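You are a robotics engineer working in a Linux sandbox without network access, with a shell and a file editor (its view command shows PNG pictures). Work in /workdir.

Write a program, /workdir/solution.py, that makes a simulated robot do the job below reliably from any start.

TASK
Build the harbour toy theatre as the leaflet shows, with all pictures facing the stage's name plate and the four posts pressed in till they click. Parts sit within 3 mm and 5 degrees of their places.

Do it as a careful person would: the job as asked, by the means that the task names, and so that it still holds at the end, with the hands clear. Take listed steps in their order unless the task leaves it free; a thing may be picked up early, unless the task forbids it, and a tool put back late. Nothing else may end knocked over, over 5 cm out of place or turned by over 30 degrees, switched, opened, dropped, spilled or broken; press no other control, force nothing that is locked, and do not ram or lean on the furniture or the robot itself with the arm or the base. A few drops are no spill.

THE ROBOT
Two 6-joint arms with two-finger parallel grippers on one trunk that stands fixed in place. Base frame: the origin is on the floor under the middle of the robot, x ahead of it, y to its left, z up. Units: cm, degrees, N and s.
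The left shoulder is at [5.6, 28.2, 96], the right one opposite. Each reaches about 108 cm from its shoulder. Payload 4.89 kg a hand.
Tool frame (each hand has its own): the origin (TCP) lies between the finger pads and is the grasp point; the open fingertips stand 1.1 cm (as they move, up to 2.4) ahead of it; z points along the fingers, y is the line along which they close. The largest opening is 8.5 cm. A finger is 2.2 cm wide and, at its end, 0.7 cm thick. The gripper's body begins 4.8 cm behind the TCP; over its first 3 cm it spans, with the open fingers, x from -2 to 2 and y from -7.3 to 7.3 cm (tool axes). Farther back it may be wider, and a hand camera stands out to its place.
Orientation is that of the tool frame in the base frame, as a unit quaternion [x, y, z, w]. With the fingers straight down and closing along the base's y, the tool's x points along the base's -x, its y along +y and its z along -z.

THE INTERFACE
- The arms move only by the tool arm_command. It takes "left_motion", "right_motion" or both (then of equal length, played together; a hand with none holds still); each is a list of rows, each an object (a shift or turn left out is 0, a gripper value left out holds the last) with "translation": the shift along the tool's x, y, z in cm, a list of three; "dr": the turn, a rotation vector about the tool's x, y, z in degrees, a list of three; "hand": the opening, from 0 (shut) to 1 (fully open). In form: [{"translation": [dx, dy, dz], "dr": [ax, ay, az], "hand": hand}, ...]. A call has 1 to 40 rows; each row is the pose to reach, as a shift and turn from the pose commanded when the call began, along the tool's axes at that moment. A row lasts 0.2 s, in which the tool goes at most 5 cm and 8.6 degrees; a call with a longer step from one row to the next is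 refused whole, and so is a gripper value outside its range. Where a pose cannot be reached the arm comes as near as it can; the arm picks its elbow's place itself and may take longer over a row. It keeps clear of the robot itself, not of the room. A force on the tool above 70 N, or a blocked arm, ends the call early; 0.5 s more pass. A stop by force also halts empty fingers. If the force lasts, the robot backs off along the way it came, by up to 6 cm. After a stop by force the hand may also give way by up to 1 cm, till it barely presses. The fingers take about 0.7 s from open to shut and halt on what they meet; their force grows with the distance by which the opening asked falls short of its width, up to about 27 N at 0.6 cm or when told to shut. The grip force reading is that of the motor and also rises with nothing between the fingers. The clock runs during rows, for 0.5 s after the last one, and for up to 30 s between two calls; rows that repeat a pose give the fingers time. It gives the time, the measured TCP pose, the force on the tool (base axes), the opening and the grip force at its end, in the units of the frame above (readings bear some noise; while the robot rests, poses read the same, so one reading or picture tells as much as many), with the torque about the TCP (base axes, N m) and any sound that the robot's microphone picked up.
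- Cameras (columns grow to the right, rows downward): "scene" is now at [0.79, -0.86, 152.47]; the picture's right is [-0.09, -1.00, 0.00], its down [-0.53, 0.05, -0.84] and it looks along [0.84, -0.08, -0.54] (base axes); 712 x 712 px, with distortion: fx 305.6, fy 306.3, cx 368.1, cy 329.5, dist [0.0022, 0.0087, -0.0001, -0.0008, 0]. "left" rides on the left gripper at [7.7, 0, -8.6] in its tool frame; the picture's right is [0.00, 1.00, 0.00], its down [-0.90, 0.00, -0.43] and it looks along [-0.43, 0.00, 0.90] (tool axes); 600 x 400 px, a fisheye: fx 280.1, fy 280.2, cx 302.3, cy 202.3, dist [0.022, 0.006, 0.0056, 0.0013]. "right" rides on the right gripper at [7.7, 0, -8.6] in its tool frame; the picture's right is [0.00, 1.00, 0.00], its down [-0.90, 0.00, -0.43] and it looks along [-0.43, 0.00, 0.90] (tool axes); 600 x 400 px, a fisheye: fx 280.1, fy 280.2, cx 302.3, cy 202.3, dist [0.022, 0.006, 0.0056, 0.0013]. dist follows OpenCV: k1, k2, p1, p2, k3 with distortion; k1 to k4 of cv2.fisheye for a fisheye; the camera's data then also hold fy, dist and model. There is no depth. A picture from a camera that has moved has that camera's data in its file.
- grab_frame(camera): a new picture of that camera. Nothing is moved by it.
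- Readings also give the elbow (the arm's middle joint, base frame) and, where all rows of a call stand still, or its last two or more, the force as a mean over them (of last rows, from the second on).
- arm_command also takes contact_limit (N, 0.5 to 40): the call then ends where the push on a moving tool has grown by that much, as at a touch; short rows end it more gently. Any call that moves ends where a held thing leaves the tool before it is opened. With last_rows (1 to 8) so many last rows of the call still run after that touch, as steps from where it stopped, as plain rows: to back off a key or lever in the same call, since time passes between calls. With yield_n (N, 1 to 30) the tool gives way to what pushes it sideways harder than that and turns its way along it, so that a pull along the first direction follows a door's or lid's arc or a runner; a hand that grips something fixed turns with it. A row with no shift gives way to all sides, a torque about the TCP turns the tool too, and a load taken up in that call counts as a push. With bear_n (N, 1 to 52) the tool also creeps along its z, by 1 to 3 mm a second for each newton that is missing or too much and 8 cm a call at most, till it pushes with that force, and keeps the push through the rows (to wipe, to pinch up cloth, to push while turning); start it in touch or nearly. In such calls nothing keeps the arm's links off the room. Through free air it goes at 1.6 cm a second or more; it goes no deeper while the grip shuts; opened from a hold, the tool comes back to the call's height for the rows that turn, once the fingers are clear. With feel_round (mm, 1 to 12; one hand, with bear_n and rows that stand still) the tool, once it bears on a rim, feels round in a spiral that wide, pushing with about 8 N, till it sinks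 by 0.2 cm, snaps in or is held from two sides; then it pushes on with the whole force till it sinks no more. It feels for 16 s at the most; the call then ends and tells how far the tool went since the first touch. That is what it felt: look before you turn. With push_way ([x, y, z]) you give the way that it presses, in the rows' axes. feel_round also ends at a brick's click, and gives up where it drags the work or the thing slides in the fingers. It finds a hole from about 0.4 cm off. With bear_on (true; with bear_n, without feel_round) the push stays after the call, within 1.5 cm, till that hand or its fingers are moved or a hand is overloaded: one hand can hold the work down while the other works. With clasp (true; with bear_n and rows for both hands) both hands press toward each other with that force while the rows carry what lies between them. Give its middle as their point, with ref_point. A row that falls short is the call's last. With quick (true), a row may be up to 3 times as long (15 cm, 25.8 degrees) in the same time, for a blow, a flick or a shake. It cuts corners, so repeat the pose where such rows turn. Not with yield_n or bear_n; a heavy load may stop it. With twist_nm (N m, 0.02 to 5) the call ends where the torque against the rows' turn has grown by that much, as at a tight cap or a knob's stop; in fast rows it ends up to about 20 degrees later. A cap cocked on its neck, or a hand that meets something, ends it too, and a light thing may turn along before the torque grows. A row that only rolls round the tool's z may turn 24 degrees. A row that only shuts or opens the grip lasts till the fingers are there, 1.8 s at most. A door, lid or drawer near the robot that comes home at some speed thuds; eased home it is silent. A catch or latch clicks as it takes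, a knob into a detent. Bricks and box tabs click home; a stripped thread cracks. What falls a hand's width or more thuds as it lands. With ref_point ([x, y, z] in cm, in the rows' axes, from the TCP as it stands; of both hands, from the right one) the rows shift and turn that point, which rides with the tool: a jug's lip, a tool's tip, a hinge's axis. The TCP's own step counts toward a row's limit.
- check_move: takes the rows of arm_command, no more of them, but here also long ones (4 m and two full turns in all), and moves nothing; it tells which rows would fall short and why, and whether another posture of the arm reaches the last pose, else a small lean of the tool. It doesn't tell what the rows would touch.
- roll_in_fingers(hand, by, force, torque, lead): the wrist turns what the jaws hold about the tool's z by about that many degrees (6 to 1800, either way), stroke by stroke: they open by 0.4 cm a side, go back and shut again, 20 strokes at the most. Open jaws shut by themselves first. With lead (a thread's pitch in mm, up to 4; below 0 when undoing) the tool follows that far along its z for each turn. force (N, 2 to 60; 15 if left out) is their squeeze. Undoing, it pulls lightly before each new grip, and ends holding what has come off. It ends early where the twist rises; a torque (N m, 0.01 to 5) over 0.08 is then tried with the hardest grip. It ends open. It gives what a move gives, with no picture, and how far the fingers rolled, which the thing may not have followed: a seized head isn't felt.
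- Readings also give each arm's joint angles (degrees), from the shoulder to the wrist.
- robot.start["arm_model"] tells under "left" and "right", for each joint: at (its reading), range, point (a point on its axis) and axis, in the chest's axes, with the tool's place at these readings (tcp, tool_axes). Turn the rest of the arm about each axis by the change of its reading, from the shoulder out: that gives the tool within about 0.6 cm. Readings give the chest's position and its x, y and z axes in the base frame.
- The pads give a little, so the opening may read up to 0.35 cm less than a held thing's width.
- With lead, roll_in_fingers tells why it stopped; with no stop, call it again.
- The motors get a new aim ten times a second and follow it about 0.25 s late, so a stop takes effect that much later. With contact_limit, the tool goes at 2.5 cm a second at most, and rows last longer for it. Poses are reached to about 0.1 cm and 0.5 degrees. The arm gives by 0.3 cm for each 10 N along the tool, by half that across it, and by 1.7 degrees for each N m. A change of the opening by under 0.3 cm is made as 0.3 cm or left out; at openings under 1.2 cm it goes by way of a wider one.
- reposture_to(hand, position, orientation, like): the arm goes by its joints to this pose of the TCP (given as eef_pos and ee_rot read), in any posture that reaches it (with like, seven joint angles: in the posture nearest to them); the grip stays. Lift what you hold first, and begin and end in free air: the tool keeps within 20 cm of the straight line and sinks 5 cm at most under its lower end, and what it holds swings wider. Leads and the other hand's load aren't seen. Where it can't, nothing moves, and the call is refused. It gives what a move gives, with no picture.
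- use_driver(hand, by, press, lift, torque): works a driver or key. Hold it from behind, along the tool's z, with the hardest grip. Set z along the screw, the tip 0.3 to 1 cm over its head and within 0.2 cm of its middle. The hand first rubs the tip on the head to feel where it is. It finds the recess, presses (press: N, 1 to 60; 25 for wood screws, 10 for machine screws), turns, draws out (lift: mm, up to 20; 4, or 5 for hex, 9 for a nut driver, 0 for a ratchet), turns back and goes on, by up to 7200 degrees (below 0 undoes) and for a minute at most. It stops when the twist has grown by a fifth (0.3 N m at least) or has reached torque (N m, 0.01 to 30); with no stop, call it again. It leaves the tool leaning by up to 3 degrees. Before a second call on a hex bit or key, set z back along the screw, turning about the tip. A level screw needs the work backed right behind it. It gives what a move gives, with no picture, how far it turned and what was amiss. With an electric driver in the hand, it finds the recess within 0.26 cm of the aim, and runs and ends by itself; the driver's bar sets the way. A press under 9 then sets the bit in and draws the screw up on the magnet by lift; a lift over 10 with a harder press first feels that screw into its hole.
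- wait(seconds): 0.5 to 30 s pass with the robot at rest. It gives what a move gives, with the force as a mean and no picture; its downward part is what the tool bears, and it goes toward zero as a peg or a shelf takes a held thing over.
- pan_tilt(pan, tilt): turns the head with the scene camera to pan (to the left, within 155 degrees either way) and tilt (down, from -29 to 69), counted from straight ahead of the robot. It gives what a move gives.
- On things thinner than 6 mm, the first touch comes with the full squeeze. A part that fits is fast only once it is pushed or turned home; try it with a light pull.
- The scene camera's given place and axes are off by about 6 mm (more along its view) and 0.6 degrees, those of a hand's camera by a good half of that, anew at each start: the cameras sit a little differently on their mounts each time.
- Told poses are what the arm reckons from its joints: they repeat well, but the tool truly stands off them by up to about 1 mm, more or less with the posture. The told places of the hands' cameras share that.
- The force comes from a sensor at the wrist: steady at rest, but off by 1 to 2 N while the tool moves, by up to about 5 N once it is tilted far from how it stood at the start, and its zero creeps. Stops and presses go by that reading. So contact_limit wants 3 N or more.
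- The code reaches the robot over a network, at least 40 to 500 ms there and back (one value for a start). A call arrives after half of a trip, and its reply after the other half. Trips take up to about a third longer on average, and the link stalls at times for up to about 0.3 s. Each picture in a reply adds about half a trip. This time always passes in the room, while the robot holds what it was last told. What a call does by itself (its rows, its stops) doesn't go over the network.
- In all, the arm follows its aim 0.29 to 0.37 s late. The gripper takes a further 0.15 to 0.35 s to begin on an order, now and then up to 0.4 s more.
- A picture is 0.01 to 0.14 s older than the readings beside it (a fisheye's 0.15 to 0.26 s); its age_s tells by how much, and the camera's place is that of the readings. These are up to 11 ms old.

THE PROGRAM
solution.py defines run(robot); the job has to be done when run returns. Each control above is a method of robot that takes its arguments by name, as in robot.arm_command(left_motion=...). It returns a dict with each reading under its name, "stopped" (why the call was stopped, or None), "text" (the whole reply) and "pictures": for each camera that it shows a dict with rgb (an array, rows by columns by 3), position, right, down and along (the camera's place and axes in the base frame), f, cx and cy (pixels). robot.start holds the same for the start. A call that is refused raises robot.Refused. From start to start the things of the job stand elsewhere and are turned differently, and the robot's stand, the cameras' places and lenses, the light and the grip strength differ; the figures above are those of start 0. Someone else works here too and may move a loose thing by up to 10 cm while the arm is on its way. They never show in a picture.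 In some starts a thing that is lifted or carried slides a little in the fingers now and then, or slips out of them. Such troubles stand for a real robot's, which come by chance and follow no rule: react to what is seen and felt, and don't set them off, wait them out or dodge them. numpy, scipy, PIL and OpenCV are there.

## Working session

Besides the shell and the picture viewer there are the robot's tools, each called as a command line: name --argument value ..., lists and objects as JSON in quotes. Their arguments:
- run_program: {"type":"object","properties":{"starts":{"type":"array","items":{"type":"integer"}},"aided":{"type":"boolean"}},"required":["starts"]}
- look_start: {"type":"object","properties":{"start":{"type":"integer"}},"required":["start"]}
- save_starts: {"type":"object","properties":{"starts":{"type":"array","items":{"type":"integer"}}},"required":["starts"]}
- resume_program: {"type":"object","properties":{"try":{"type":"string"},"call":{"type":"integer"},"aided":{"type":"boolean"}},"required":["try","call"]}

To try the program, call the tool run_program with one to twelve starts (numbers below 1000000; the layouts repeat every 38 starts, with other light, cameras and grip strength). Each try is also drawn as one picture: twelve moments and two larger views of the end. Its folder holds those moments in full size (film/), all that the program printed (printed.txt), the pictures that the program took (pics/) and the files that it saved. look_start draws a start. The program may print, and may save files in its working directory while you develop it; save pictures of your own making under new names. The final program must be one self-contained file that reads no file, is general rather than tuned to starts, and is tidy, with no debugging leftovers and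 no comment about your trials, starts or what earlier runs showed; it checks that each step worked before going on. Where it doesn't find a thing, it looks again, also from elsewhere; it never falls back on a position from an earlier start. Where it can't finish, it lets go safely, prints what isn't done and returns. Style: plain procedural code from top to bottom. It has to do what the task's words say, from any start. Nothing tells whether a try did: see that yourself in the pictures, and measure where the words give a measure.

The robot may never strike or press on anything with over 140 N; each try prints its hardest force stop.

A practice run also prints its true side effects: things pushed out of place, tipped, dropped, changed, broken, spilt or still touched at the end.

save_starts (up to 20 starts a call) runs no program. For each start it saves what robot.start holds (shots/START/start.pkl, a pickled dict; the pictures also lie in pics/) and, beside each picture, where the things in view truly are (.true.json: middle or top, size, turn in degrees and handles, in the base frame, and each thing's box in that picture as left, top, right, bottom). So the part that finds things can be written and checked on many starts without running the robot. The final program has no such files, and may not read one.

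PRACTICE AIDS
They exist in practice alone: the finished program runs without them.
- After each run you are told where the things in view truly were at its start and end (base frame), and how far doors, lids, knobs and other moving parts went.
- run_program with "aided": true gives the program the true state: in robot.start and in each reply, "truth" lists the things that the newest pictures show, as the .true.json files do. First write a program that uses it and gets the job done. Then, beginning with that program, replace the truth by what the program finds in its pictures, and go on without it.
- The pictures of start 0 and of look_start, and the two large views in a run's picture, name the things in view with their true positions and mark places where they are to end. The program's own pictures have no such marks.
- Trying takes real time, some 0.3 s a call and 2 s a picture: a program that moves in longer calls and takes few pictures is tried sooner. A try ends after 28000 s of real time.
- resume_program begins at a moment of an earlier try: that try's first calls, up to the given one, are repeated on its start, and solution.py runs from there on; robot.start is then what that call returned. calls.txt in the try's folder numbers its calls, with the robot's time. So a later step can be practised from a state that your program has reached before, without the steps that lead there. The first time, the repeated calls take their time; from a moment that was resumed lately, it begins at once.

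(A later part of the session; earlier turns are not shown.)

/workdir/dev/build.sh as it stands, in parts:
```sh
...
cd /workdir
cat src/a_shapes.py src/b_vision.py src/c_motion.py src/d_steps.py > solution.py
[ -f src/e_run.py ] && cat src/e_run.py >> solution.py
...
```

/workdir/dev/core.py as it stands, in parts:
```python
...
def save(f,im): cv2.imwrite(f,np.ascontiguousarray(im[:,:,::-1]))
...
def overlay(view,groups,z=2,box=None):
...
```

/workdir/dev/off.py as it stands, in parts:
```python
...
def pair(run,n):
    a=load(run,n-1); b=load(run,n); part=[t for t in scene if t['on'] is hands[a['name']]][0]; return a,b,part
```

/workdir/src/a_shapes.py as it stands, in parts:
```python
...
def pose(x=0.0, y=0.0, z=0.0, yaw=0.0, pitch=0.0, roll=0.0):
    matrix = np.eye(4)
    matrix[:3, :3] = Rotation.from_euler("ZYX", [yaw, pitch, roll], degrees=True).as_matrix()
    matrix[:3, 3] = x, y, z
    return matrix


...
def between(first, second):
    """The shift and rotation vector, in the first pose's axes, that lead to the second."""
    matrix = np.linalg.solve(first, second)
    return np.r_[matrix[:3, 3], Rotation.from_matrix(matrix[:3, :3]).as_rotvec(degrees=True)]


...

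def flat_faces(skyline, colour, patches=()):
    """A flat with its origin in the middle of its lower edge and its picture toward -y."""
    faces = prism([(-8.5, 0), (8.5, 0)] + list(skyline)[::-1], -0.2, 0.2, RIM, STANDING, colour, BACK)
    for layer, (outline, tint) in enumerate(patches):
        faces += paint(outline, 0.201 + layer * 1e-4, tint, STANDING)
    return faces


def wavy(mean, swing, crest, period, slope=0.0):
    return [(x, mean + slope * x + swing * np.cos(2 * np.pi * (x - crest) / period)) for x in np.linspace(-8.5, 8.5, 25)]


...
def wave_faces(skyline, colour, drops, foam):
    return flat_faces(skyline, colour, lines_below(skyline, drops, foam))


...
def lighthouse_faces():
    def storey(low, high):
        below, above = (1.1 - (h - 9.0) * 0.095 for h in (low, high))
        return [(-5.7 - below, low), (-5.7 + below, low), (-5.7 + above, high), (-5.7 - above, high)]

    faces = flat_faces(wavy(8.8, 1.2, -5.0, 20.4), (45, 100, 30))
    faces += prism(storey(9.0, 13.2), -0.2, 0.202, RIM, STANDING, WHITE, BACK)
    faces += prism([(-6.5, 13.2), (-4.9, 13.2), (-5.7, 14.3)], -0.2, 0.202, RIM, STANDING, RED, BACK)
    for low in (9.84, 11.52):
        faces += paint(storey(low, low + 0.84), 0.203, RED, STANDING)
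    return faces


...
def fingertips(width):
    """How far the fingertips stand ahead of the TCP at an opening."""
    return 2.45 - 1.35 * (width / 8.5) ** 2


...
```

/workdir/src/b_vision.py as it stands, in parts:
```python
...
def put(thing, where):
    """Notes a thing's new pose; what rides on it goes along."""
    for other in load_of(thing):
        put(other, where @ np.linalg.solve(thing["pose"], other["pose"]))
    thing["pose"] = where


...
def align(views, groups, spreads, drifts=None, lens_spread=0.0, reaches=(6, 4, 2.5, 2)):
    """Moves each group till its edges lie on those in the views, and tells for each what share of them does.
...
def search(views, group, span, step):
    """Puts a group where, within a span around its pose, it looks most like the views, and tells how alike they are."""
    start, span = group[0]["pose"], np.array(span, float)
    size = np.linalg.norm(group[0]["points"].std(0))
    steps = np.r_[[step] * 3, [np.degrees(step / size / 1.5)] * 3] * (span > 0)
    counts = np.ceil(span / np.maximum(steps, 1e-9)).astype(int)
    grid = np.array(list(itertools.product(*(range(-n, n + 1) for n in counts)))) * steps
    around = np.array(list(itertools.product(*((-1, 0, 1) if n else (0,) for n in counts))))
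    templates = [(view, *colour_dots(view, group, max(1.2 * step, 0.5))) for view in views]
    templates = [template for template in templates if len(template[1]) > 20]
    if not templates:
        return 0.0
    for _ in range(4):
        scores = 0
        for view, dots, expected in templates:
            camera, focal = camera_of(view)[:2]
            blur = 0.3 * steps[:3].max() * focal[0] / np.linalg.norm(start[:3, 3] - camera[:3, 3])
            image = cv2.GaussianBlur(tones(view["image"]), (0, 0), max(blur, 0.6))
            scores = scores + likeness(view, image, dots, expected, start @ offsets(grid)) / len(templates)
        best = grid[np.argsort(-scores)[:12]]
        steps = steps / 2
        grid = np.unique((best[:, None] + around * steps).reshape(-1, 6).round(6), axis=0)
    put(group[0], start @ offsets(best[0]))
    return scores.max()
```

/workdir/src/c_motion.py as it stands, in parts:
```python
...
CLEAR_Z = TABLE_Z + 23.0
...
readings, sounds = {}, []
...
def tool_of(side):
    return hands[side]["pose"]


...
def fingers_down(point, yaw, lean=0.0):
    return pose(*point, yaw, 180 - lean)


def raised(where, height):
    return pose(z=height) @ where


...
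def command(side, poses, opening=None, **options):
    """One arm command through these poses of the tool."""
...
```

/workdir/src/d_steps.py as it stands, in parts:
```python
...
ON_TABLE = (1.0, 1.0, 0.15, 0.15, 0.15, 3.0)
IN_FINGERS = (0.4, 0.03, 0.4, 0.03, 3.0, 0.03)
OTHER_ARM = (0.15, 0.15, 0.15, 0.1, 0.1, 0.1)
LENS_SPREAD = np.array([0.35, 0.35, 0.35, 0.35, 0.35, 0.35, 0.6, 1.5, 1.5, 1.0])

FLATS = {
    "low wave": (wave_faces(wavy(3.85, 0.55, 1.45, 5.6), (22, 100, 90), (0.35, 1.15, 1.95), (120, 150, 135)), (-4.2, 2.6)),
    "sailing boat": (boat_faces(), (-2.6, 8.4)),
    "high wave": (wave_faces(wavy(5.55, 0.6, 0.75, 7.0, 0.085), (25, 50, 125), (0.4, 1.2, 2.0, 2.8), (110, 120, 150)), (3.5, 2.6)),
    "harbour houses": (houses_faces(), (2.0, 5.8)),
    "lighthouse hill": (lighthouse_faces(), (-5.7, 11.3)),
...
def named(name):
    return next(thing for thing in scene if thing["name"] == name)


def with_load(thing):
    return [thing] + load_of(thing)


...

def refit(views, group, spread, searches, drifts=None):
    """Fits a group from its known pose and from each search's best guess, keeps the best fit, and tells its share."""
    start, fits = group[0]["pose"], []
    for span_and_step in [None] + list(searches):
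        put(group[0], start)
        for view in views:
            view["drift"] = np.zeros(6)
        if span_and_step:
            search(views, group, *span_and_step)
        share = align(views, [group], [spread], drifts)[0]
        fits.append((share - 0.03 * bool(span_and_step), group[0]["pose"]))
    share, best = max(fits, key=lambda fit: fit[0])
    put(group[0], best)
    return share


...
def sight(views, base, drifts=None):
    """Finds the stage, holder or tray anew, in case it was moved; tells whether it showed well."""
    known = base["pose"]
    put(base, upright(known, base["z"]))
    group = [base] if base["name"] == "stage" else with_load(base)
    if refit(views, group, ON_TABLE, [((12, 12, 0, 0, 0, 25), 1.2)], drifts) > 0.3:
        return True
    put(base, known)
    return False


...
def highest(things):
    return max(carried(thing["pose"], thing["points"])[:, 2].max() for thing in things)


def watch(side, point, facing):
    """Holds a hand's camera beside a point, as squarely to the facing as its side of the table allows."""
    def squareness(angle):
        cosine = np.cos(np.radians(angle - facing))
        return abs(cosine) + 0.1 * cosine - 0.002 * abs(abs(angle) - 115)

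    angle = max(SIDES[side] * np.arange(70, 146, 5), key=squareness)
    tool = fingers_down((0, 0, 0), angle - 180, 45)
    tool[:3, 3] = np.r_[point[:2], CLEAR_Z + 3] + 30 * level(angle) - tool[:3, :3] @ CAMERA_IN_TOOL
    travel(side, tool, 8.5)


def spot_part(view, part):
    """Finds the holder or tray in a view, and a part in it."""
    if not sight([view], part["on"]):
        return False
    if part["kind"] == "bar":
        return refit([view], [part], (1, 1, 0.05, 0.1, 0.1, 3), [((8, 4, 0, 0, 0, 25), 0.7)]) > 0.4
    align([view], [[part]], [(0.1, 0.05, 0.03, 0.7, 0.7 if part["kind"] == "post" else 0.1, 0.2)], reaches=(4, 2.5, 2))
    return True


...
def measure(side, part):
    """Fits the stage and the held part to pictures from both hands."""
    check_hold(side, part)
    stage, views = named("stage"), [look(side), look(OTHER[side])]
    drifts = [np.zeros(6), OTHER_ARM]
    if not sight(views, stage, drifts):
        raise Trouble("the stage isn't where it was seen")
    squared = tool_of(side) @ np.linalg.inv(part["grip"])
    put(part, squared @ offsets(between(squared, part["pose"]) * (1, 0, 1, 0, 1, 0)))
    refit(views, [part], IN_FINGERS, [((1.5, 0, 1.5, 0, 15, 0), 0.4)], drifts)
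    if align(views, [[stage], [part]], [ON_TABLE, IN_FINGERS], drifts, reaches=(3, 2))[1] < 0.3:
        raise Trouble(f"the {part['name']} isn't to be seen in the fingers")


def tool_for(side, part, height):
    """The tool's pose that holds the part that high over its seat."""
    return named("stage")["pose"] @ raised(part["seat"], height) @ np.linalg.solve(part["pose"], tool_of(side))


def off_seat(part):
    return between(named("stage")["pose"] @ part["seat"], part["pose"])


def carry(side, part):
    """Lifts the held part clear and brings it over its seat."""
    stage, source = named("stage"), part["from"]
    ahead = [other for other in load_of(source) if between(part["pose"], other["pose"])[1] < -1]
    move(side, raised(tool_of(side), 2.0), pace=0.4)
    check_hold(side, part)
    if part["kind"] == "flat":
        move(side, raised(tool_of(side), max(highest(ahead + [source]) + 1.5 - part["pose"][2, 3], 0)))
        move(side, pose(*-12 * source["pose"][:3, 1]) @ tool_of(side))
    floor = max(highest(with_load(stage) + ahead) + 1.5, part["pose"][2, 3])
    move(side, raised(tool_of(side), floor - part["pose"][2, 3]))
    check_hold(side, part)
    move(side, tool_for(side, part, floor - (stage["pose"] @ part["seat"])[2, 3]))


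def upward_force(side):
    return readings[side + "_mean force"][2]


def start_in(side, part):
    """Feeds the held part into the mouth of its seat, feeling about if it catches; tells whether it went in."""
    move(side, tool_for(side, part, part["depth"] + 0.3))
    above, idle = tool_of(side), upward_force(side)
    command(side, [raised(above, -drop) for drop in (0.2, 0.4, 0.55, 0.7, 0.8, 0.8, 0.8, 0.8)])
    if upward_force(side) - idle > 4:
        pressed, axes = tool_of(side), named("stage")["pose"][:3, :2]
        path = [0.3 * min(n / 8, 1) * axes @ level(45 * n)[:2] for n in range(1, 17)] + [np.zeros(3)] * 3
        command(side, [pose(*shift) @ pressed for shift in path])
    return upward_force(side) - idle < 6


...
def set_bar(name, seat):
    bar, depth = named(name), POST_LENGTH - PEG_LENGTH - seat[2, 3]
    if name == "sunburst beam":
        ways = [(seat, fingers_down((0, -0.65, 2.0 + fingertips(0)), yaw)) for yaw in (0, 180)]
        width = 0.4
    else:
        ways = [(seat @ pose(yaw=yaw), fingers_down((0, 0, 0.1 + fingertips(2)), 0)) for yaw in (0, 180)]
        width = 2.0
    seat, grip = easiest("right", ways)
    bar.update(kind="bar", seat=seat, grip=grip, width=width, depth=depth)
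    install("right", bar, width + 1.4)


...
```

View /workdir/dev/o.png

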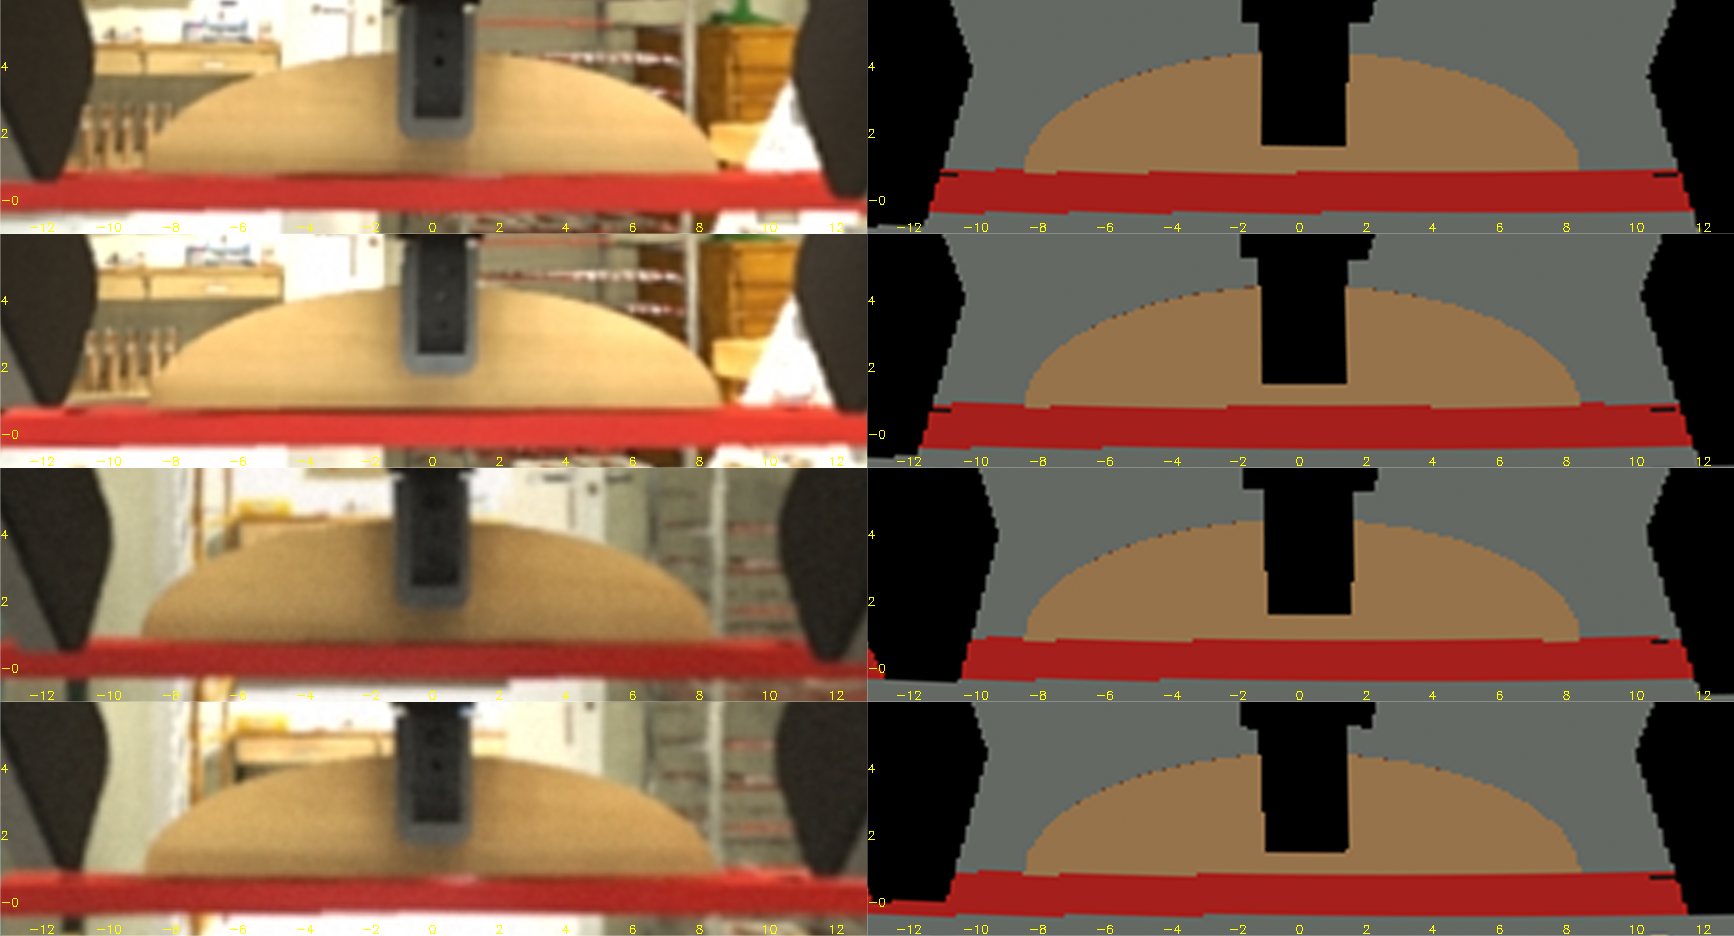

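```bash
cd /workdir && python3 - <<'EOF'
def sub(path, old, new, count=1):
    s=open(path).read(); assert old in s, old; open(path,'w').write(s.replace(old,new,count))
A='src/a_shapes.py'; B='src/b_vision.py'; D='src/d_steps.py'
sub(A,'''def flat_faces(skyline, colour, patches=()):''','''def flat_faces(skyline, colour, patches=()):''')
sub(A,'''    faces = flat_faces(wavy(8.8, 1.2, -5.0, 20.4), (45, 100, 30))''','''    faces = wave_faces(wavy(8.8, 1.2, -5.0, 20.4), (45, 100, 30), [0.9], (110, 145, 50))''')
s=open(B).read()
s+='''

def resemblance(views, group):
    return search(views, group, np.zeros(6), 0.4)

'''
open(B,'w').write(s.replace("return scores.max()\n\n\n\ndef","return scores.max()\n\n\ndef"))
sub(D,'''    """Fits a group from its known pose and from each search's best guess, keeps the best fit, and tells its share."""
    start, fits = group[0]["pose"], []
    for span_and_step in [None] + list(searches):
        put(group[0], start)
        for view in views:
            view["drift"] = np.zeros(6)
        if span_and_step:
            search(views, group, *span_and_step)
        share = align(views, [group], [spread], drifts)[0]
        fits.append((share - 0.03 * bool(span_and_step), group[0]["pose"]))
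    share, best = max(fits, key=lambda fit: fit[0])
    put(group[0], best)
    return share
''','''    """Fits a group from its known pose and from a search's best guess; keeps the better fit and rates it (0 to 1)."""
    start, fits = group[0]["pose"], []
    for searching, reaches in ((False, (3, 2.5, 2)), (False, (6, 4, 2.5, 2)), (True, (6, 4, 2.5, 2))):
        put(group[0], start)
        for view in views:
            view["drift"] = np.zeros(6)
        if searching:
            search(views, group, span, step)
        share = align(views, [group], [spread], drifts, reaches=reaches)[0]
        fits.append(((share + resemblance(views, group)) / 2 - 0.01 * len(fits), group[0]["pose"]))
    rating, best = max(fits, key=lambda fit: fit[0])
    put(group[0], best)
    return rating
''')
sub(D,"def refit(views, group, spread, searches, drifts=None):","def refit(views, group, spread, span, step, drifts=None):")
sub(D,"refit(views, group, ON_TABLE, [((12, 12, 0, 0, 0, 25), 1.2)], drifts) > 0.3","refit(views, group, ON_TABLE, (12, 12, 0, 0, 0, 25), 1.2, drifts) > 0.4")
sub(D,"refit([view], [part], (1, 1, 0.05, 0.1, 0.1, 3), [((8, 4, 0, 0, 0, 25), 0.7)]) > 0.4","refit([view], [part], (1, 1, 0.05, 0.1, 0.1, 3), (8, 4, 0, 0, 0, 25), 0.7) > 0.4")
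sub(D,"refit(views, [part], IN_FINGERS, [((1.5, 0, 1.5, 0, 15, 0), 0.4)], drifts)","refit(views, [part], IN_FINGERS, (2, 0, 2, 0, 20, 0), 0.4, drifts)")
sub(D,"np.r_[point[:2], CLEAR_Z + 3]","np.r_[point[:2], max(CLEAR_Z + 3, point[2] + 12)]")
sub(D,"max(highest(ahead + [source]) + 1.5 - part","max(highest(ahead + [source]) + CLEARANCE - part")
sub(D,"max(highest(with_load(stage) + ahead) + 1.5,","max(highest(with_load(stage) + ahead) + CLEARANCE,")
sub(D,"LENS_SPREAD =","CLEARANCE = 3.5\nLENS_SPREAD =")
sub(D,'''    above, idle = tool_of(side), upward_force(side)
    command(side, [raised(above, -drop) for drop in (0.2, 0.4, 0.55, 0.7, 0.8, 0.8, 0.8, 0.8)])
    if upward_force(side) - idle > 4:''','''    above, idle = pose(*(seat_of(part) - part["pose"])[:2, 3]) @ tool_of(side), np.array(readings[side + "_mean force"])
    command(side, [raised(above, -drop) for drop in (0, 0.2, 0.4, 0.55, 0.7, 0.8, 0.8, 0.8, 0.8)])
    if np.linalg.norm(readings[side + "_mean force"] - idle) > 2.5:''')
sub(D,"return upward_force(side) - idle < 6","return upward_force(side) - idle[2] < 6")
sub(D,'''def tool_for(side, part, height):
    """The tool's pose that holds the part that high over its seat."""
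    return named("stage")["pose"] @ raised(part["seat"], height) @ np.linalg.solve(part["pose"], tool_of(side))


def off_seat(part):
    return between(named("stage")["pose"] @ part["seat"], part["pose"])
''','''def seat_of(part):
    return named("stage")["pose"] @ part["seat"]


def tool_for(side, part, height):
    """The tool's pose that holds the part that high over its seat."""
    return raised(seat_of(part), height) @ np.linalg.solve(part["pose"], tool_of(side))


def off_seat(part):
    return between(seat_of(part), part["pose"])
''')
sub(D,"fingers_down((0, -0.65, 2.0 + fingertips(0)), yaw)","fingers_down((0, -0.65, 1.3 + fingertips(0)), yaw)")
EOF
cat > dev/t8.py <<'EOF'
exec(open('/workdir/dev/off.py').read())
import re
run=sys.argv[1]
_r=refit
def refit(views,group,*a):
    r=_r(views,group,*a); R.append((group[0]['name'],r,resemblance(views,group))); return r
def look(name): return Q.pop(0)
for l in open(f'/workdir/runs/{run}/log.txt'):
    m=re.search(r"\[\s*(\d+)\] measure \('MEAS', '(.*?)', 'off', \(\[(.*?)\]\)",l)
    if m:
        a,b,part=pair(run,int(m[1])); Q=[a,b]; R=[]; t=time.time()
        try: measure(a['name'],part)
        except Trouble as e: print(e)
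        d=off_seat(part)-np.array(m[3].split(','),float)
        print(m[1],m[2][:10].ljust(10),'diff',d,[(n[:5],round(float(r),2),round(float(c),2)) for n,r,c in R],round(time.time()-t,1))
EOF
(python3 dev/t8.py 018_start6 > /tmp/a.txt & python3 dev/t8.py 018_start3 > /tmp/b.txt; wait); cat /tmp/a.txt /tmp/b.txt
```

```text
83 low wave   diff [-0.04  0.01  0.01 -0.05 -0.03  0.01] [('stage', 0.87, 0.81), ('low w', 0.78, 0.81)] 4.0
86 low wave   diff [-0.    0.01 -0.05 -0.01  0.05  0.01] [('stage', 0.86, 0.82), ('low w', 0.79, 0.83)] 3.3
92 low wave   diff [ 0.01 -0.01 -0.03 -0.02  0.33  0.01] [('stage', 0.87, 0.84), ('low w', 0.61, 0.57)] 3.1
112 sailing bo diff [ 0.01 -0.    0.   -0.01 -0.06  0.  ] [('stage', 0.85, 0.83), ('saili', 0.75, 0.84)] 3.1
115 sailing bo diff [-0.    0.   -0.    0.01  0.05  0.  ] [('stage', 0.85, 0.86), ('saili', 0.66, 0.67)] 2.8
121 sailing bo diff [-0.  0. -0. -0. -0.  0.] [('stage', 0.87, 0.85), ('saili', 0.53, 0.55)] 2.3
141 high wave  diff [-0.04  0.02  0.05 -0.07 -0.38  0.01] [('stage', 0.84, 0.86), ('high ', 0.84, 0.79)] 2.8
144 high wave  diff [ 0.2   0.    0.33 -0.01 -3.57 -0.01] [('stage', 0.85, 0.86), ('high ', 0.63, 0.6)] 2.9
150 high wave  diff [-0.09  0.01 -0.08 -0.    0.1   0.01] [('stage', 0.82, 0.8), ('high ', 0.54, 0.49)] 2.6
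153 high wave  diff [-0.06  0.   -0.03 -0.01 -0.08  0.  ] [('stage', 0.84, 0.85), ('high ', 0.71, 0.67)] 2.4
156 high wave  diff [ 0.17  0.    0.31 -0.02 -3.57 -0.01] [('stage', 0.85, 0.85), ('high ', 0.64, 0.6)] 3.4
162 high wave  diff [-0.1  -0.   -0.06 -0.01  0.08 -0.  ] [('stage', 0.8, 0.81), ('high ', 0.51, 0.46)] 3.0
165 high wave  diff [-0.08 -0.   -0.03 -0.01 -0.13  0.01] [('stage', 0.85, 0.86), ('high ', 0.71, 0.68)] 2.6
168 high wave  diff [ 0.17 -0.    0.33 -0.01 -3.63 -0.02] [('stage', 0.85, 0.85), ('high ', 0.64, 0.58)] 3.3
174 high wave  diff [ 0.18 -0.    0.36 -0.   -3.62  0.  ] [('stage', 0.83, 0.81), ('high ', 0.52, 0.47)] 2.7
194 harbour ho diff [ 0. -0.  0. -0.  0.  0.] [('stage', 0.81, 0.83), ('harbo', 0.88, 0.88)] 2.7
197 harbour ho diff [-0.   -0.   -0.   -0.01 -0.02 -0.  ] [('stage', 0.78, 0.84), ('harbo', 0.63, 0.64)] 2.7
203 harbour ho diff [-0.    0.   -0.   -0.   -0.01 -0.  ] [('stage', 0.78, 0.79), ('harbo', 0.53, 0.49)] 2.9
232 lighthouse diff [-0.03 -0.   -0.   -0.    0.09  0.  ] [('stage', 0.76, 0.8), ('light', 0.79, 0.82)] 2.9
235 lighthouse diff [-0.03  0.   -0.04 -0.01  0.22 -0.  ] [('stage', 0.75, 0.81), ('light', 0.61, 0.63)] 3.0
241 lighthouse diff [-0.09  0.   -0.06  0.01  0.55 -0.01] [('stage', 0.77, 0.8), ('light', 0.51, 0.51)] 2.8
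261 night sky  diff [-0.   -0.   -0.    0.01 -0.   -0.  ] [('stage', 0.7, 0.72), ('night', 0.77, 0.74)] 2.8
264 night sky  diff [ 0.  0. -0. -0.  0.  0.] [('stage', 0.73, 0.76), ('night', 0.73, 0.7)] 3.0
270 night sky  diff [ 0.    0.   -0.    0.   -0.01  0.  ] [('stage', 0.75, 0.76), ('night', 0.73, 0.62)] 2.5
299 post 1     diff [ 0.  0. -0. -0.  0. -0.] [('stage', 0.66, 0.72), ('post ', 0.59, 0.74)] 2.6
302 post 1     diff [-0.   -0.    0.01  0.01  0.    0.  ] [('stage', 0.71, 0.78), ('post ', 0.76, 0.84)] 2.7
330 post 2     diff [ 0.   -0.   -0.   -0.   -0.    0.02] [('stage', 0.64, 0.73), ('post ', 0.58, 0.78)] 2.8
333 post 2     diff [ 0.  0. -0.  0.  0. -0.] [('stage', 0.7, 0.77), ('post ', 0.76, 0.86)] 2.5
339 post 2     diff [-0.    0.   -0.    0.    0.01  0.  ] [('stage', 0.69, 0.77), ('post ', 0.77, 0.86)] 2.4
342 post 2     diff [ 0. -0. -0. -0. -0. -0.] [('stage', 0.68, 0.76), ('post ', 0.76, 0.85)] 1.9
366 post 3     diff [-0.    0.    0.   -0.   -0.01 -0.01] [('stage', 0.68, 0.73), ('post ', 0.57, 0.69)] 2.6
369 post 3     diff [ 0. -0. -0. -0. -0.  0.] [('stage', 0.72, 0.77), ('post ', 0.78, 0.87)] 2.0
400 post 4     diff [ 0.  0. -0.  0. -0. -0.] [('stage', 0.65, 0.74), ('post ', 0.6, 0.71)] 2.5
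403 post 4     diff [ 0.   -0.    0.    0.   -0.01  0.  ] [('stage', 0.68, 0.75), ('post ', 0.7, 0.82)] 2.8
430 rail 1     diff [-0.  0. -0.  0.  0.  0.] [('stage', 0.55, 0.56), ('rail ', 0.64, 0.6)] 2.8
433 rail 1     diff [ 0.    0.   -0.   -0.   -0.   -0.01] [('stage', 0.57, 0.59), ('rail ', 0.67, 0.65)] 2.8
439 rail 1     diff [-0.   -0.01 -0.   -0.   -0.01 -0.  ] [('stage', 0.54, 0.59), ('rail ', 0.79, 0.83)] 3.3
456 rail 2     diff [-0.   -0.    0.    0.01 -0.01 -0.  ] [('stage', 0.51, 0.51), ('rail ', 0.73, 0.7)] 2.7
459 rail 2     diff [ 0.01 -0.    0.   -0.   -0.01  0.  ] [('stage', 0.53, 0.51), ('rail ', 0.72, 0.69)] 2.1
465 rail 2     diff [ 0.  0.  0.  0. -0. -0.] [('stage', 0.51, 0.52), ('rail ', 0.77, 0.81)] 1.8
83 low wave   diff [-0.01  0.   -0.02 -0.01  0.04  0.  ] [('stage', 0.83, 0.75), ('low w', 0.74, 0.76)] 2.3
86 low wave   diff [ 0.02 -0.01 -0.1   0.   -0.02 -0.  ] [('stage', 0.8, 0.77), ('low w', 0.65, 0.77)] 3.2
the low wave isn't to be seen in the fingers
92 low wave   diff [-0.21 -0.19  0.4   0.02  4.05  0.01] [('stage', 0.79, 0.76), ('low w', 0.36, 0.5)] 2.1
112 sailing bo diff [-0.  0. -0.  0.  0.  0.] [('stage', 0.82, 0.75), ('saili', 0.74, 0.87)] 2.3
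115 sailing bo diff [-0. -0.  0. -0.  0.  0.] [('stage', 0.83, 0.78), ('saili', 0.67, 0.82)] 2.3
121 sailing bo diff [ 0.    0.    0.   -0.    0.01  0.  ] [('stage', 0.82, 0.79), ('saili', 0.52, 0.66)] 2.8
141 high wave  diff [-0.04  0.01  0.01 -0.02  0.05  0.01] [('stage', 0.82, 0.79), ('high ', 0.76, 0.7)] 3.2
144 high wave  diff [-0.05  0.   -0.03  0.   -0.09  0.  ] [('stage', 0.83, 0.83), ('high ', 0.61, 0.66)] 3.2
150 high wave  diff [-0.05  0.   -0.01  0.   -0.1   0.  ] [('stage', 0.82, 0.82), ('high ', 0.44, 0.54)] 2.9
170 harbour ho diff [ 0. -0. -0.  0. -0. -0.] [('stage', 0.81, 0.8), ('harbo', 0.79, 0.87)] 2.9
173 harbour ho diff [-0.  0. -0.  0.  0. -0.] [('stage', 0.79, 0.81), ('harbo', 0.75, 0.77)] 2.9
179 harbour ho diff [ 0.  0.  0. -0.  0.  0.] [('stage', 0.79, 0.8), ('harbo', 0.61, 0.66)] 2.7
199 lighthouse diff [-0.01 -0.   -0.   -0.   -0.02  0.  ] [('stage', 0.74, 0.78), ('light', 0.81, 0.82)] 3.2
202 lighthouse diff [-0.06  0.    0.01  0.    0.24  0.01] [('stage', 0.75, 0.8), ('light', 0.71, 0.73)] 3.5
208 lighthouse diff [-0.11 -0.   -0.01 -0.    0.63 -0.  ] [('stage', 0.75, 0.8), ('light', 0.57, 0.61)] 3.2
228 night sky  diff [ 0. -0. -0. -0. -0.  0.] [('stage', 0.75, 0.77), ('night', 0.82, 0.88)] 2.8
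231 night sky  diff [-0.   -0.   -0.   -0.01 -0.    0.  ] [('stage', 0.77, 0.79), ('night', 0.71, 0.67)] 2.8
237 night sky  diff [-0.   -0.    0.    0.01 -0.01 -0.  ] [('stage', 0.77, 0.79), ('night', 0.72, 0.64)] 2.8
257 post 1     diff [-0.  0.  0. -0. -0. -0.] [('stage', 0.73, 0.79), ('post ', 0.58, 0.76)] 2.6
260 post 1     diff [ 0. -0. -0.  0. -0.  0.] [('stage', 0.71, 0.79), ('post ', 0.7, 0.85)] 2.8
286 post 2     diff [-0.  0.  0. -0. -0.  0.] [('stage', 0.7, 0.78), ('post ', 0.57, 0.77)] 2.6
289 post 2     diff [ 0. -0. -0.  0.  0.  0.] [('stage', 0.73, 0.8), ('post ', 0.68, 0.84)] 3.0
312 post 3     diff [-0.  0.  0.  0. -0. -0.] [('stage', 0.69, 0.75), ('post ', 0.59, 0.79)] 2.8
315 post 3     diff [ 0.   -0.   -0.   -0.01  0.   -0.  ] [('stage', 0.72, 0.76), ('post ', 0.71, 0.83)] 2.4
341 post 4     diff [-0.  0.  0.  0.  0.  0.] [('stage', 0.72, 0.78), ('post ', 0.6, 0.79)] 2.8
344 post 4     diff [-0. -0.  0.  0. -0.  0.] [('stage', 0.73, 0.81), ('post ', 0.65, 0.83)] 2.8
370 rail 1     diff [-0.   -0.01 -0.01 -0.01  0.01  0.01] [('stage', 0.6, 0.65), ('rail ', 0.69, 0.65)] 2.4
373 rail 1     diff [ 0.   -0.    0.   -0.    0.    0.01] [('stage', 0.6, 0.66), ('rail ', 0.69, 0.68)] 2.4
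379 rail 1     diff [ 0.    0.01 -0.   -0.   -0.    0.01] [('stage', 0.63, 0.68), ('rail ', 0.71, 0.79)] 2.6
398 rail 2     diff [-0.   -0.   -0.01  0.   -0.01 -0.02] [('stage', 0.59, 0.73), ('rail ', 0.73, 0.72)] 2.0
401 rail 2     diff [-0. -0. -0. -0.  0. -0.] [('stage', 0.6, 0.72), ('rail ', 0.72, 0.71)] 2.2
407 rail 2     diff [-0.    0.    0.   -0.    0.   -0.01] [('stage', 0.65, 0.75), ('rail ', 0.72, 0.75)] 1.9
425 sunburst b diff [ 0. -0. -0.  0. -0. -0.] [('stage', 0.67, 0.76), ('sunbu', 0.66, 0.82)] 3.0
428 sunburst b diff [-0. -0. -0. -0. -0.  0.] [('stage', 0.61, 0.8), ('sunbu', 0.67, 0.85)] 2.7
434 sunburst b diff [ 0. -0.  0. -0. -0.  0.] [('stage', 0.74, 0.8), ('sunbu', 0.7, 0.88)] 3.5
451 plain beam diff [-0.   -0.   -0.    0.   -0.01 -0.  ] [('stage', 0.68, 0.74), ('plain', 0.6, 0.54)] 2.8
454 plain beam diff [-0.  0.  0. -0.  0. -0.] [('stage', 0.67, 0.74), ('plain', 0.72, 0.68)] 3.4
460 plain beam diff [ 0.  0.  0. -0.  0.  0.] [('stage', 0.7, 0.76), ('plain', 0.79, 0.77)] 2.9
```

```bash
cd /workdir && grep -E "^\[( 92|208)\] measure" runs/018_start3/log.txt | cut -c1-200; grep -E "^\[(241)\] measure" runs/018_start6/log.txt | cut -c1-200; cat > dev/t9.py <<'EOF'
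exec(open('/workdir/dev/off.py').read())
ims=[]
for run,n in (('018_start3',92),('018_start6',241)):
    a,b,part=pair(run,n); Q=[a,b]
    def look(name): return Q.pop(0)
    try: measure(a['name'],part)
    except Trouble as e: print(e)
    print(off_seat(part))
    ims.append(np.hstack([overlay(v,[[part]],2,(100,0,550,400)) for v in (a,b)]))
save('/workdir/dev/o.png',np.vstack(ims))
EOF
python3 dev/t9.py
```

```text
[ 92] measure ('MEAS', 'low wave', 'off', ([ 0.03,  0.06, -0.15,  0.05, -0.22, -0.28]), 'inhand', ([ 0.21,  0.12, -0.13, -0.01, -1.26, -0.01]))
[208] measure ('MEAS', 'lighthouse hill', 'off', ([-0.02, -0.03,  0.12, -0.19, -0.77,  0.06]), 'inhand', ([-0.63, -0.01, -0.49,  0.  ,  3.67,  0.01]))
[241] measure ('MEAS', 'lighthouse hill', 'off', ([-0.13,  0.04,  0.05,  0.1 ,  0.59,  0.26]), 'inhand', ([-0.04,  0.03, -0.03, -0.01,  0.77, -0.02]))
the low wave isn't to be seen in the fingers
[-0.18 -0.13  0.25  0.07  3.83 -0.27]
[-0.22  0.04 -0.01  0.11  1.14  0.25]
```

View /workdir/dev/o.png

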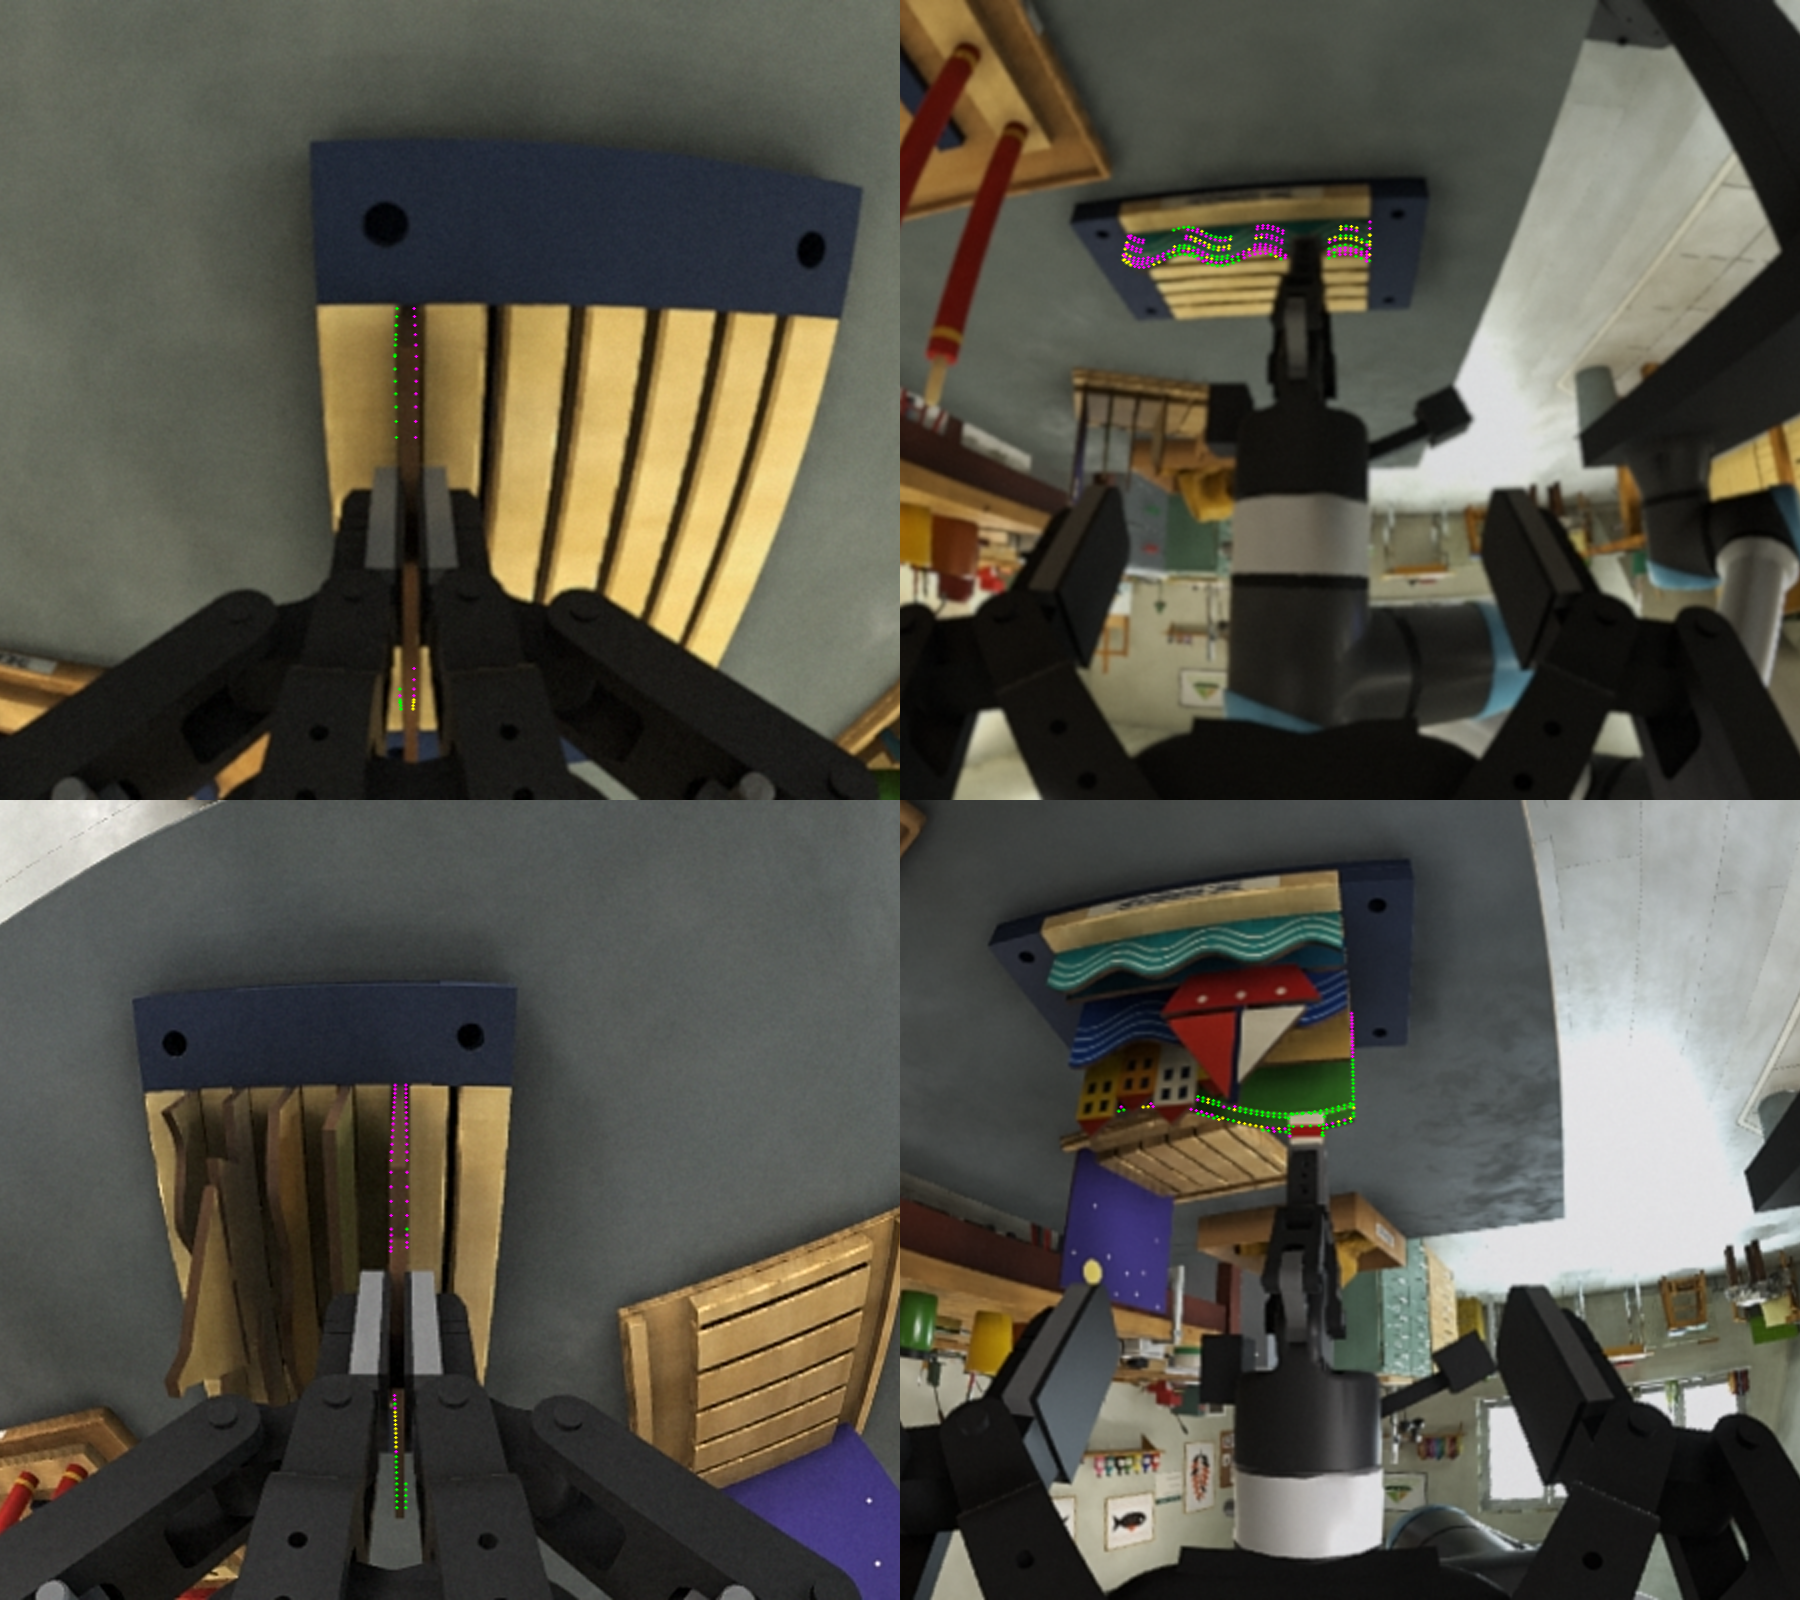

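```bash
cd /workdir && cat > dev/t9.py <<'EOF'
exec(open('/workdir/dev/off.py').read())
_a=align
def align(views,groups,*a,**k):
    r=_a(views,groups,*a,**k)
    if groups[0][0]['name']!='stage': print('   ',off_seat(groups[0][0]),r,round(resemblance(views,groups[0]),2))
    return r
for foam in ((120,150,135),(70,125,112),(50,115,103)):
  FLATS['low wave']=(wave_faces(wavy(3.85, 0.55, 1.45, 5.6), (22, 100, 90), (0.35, 1.15, 1.95), foam), (-4.2, 2.6))
  for run,n in (('018_start3',86),('018_start3',92),('018_start6',92)):
    a,b,part=pair(run,n); Q=[a,b]
    def look(name): return Q.pop(0)
    print(foam,run,n,off_seat(part))
    try: measure(a['name'],part)
    except Trouble as e: print(e)
    print('  ->',off_seat(part))
EOF
python3 dev/t9.py
```

```text
(120, 150, 135) 018_start3 86 [ 0.02  0.02  2.03  0.16 -0.14  0.08]
    [ 0.1   0.03  1.77  0.25 -0.26  0.12] [0.53] 0.77
    [ 0.1   0.03  1.78  0.25 -0.26  0.12] [0.55] 0.77
    [ 0.12  0.03  1.73  0.25 -0.31  0.12] [0.54] 0.76
  -> [ 0.06  0.02  1.95  0.2  -0.36  0.12]
(120, 150, 135) 018_start3 92 [ 0.07 -0.05  0.14  0.08  0.12 -0.23]
    [-0.09 -0.11  0.05  0.13  3.19 -0.26] [0.22] 0.49
    [-0.03 -0.1   0.13  0.13  3.05 -0.26] [0.2] 0.49
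    [-0.17 -0.11 -0.05  0.13  3.23 -0.26] [0.27] 0.5
the low wave isn't to be seen in the fingers
  -> [-0.18 -0.13  0.25  0.07  3.83 -0.27]
(120, 150, 135) 018_start6 92 [0.   0.01 0.1  0.   0.01 0.08]
    [-0.16 -0.02 -0.01  0.01  0.07  0.08] [0.64] 0.57
    [-0.18 -0.05  0.    0.01  0.08  0.08] [0.63] 0.58
    [-0.21 -0.04 -0.01  0.01  0.09  0.08] [0.63] 0.6
  -> [-0.02 -0.07  0.04  0.01 -0.02  0.07]
(70, 125, 112) 018_start3 86 [ 0.02  0.02  2.03  0.16 -0.14  0.08]
    [ 0.11  0.03  1.76  0.25 -0.39  0.12] [0.64] 0.79
    [ 0.11  0.03  1.76  0.26 -0.28  0.12] [0.67] 0.79
    [ 0.12  0.03  1.74  0.25 -0.36  0.12] [0.59] 0.79
  -> [ 0.06  0.03  1.94  0.2  -0.38  0.12]
(70, 125, 112) 018_start3 92 [ 0.07 -0.05  0.14  0.08  0.12 -0.23]
    [-0.09 -0.11  0.04  0.13  3.21 -0.26] [0.31] 0.52
    [-0.08 -0.1   0.07  0.13  3.24 -0.26] [0.31] 0.51
    [ 0.01 -0.12 -0.24  0.12 -0.37 -0.26] [0.47] 0.54
  -> [ 0.03 -0.14  0.02  0.06 -0.38 -0.27]
(70, 125, 112) 018_start6 92 [0.   0.01 0.1  0.   0.01 0.08]
    [-0.16 -0.02 -0.01  0.01  0.09  0.08] [0.63] 0.59
    [-0.18 -0.05  0.    0.01  0.1   0.08] [0.63] 0.6
    [-0.19 -0.04 -0.01  0.01  0.11  0.08] [0.63] 0.61
  -> [-0.03 -0.07  0.05  0.01 -0.    0.07]
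(50, 115, 103) 018_start3 86 [ 0.02  0.02  2.03  0.16 -0.14  0.08]
    [ 0.11  0.03  1.76  0.25 -0.4   0.12] [0.66] 0.8
    [ 0.11  0.03  1.76  0.25 -0.39  0.12] [0.66] 0.8
    [ 0.12  0.03  1.74  0.25 -0.32  0.12] [0.6] 0.79
  -> [ 0.05  0.03  1.94  0.2  -0.38  0.13]
(50, 115, 103) 018_start3 92 [ 0.07 -0.05  0.14  0.08  0.12 -0.23]
    [-0.1  -0.11  0.04  0.13  3.28 -0.26] [0.34] 0.51
    [-0.1  -0.1   0.05  0.13  3.34 -0.26] [0.34] 0.54
    [ 0.03 -0.12 -0.24  0.12 -0.35 -0.26] [0.49] 0.55
  -> [ 0.03 -0.14  0.04  0.06 -0.33 -0.27]
(50, 115, 103) 018_start6 92 [0.   0.01 0.1  0.   0.01 0.08]
    [-0.17 -0.02  0.    0.01  0.08  0.08] [0.6] 0.6
    [-0.19 -0.05  0.01  0.01  0.08  0.08] [0.6] 0.61
    [-0.2  -0.04 -0.    0.01  0.06  0.08] [0.59] 0.62
  -> [-0.03 -0.07  0.05  0.01 -0.03  0.07]
```

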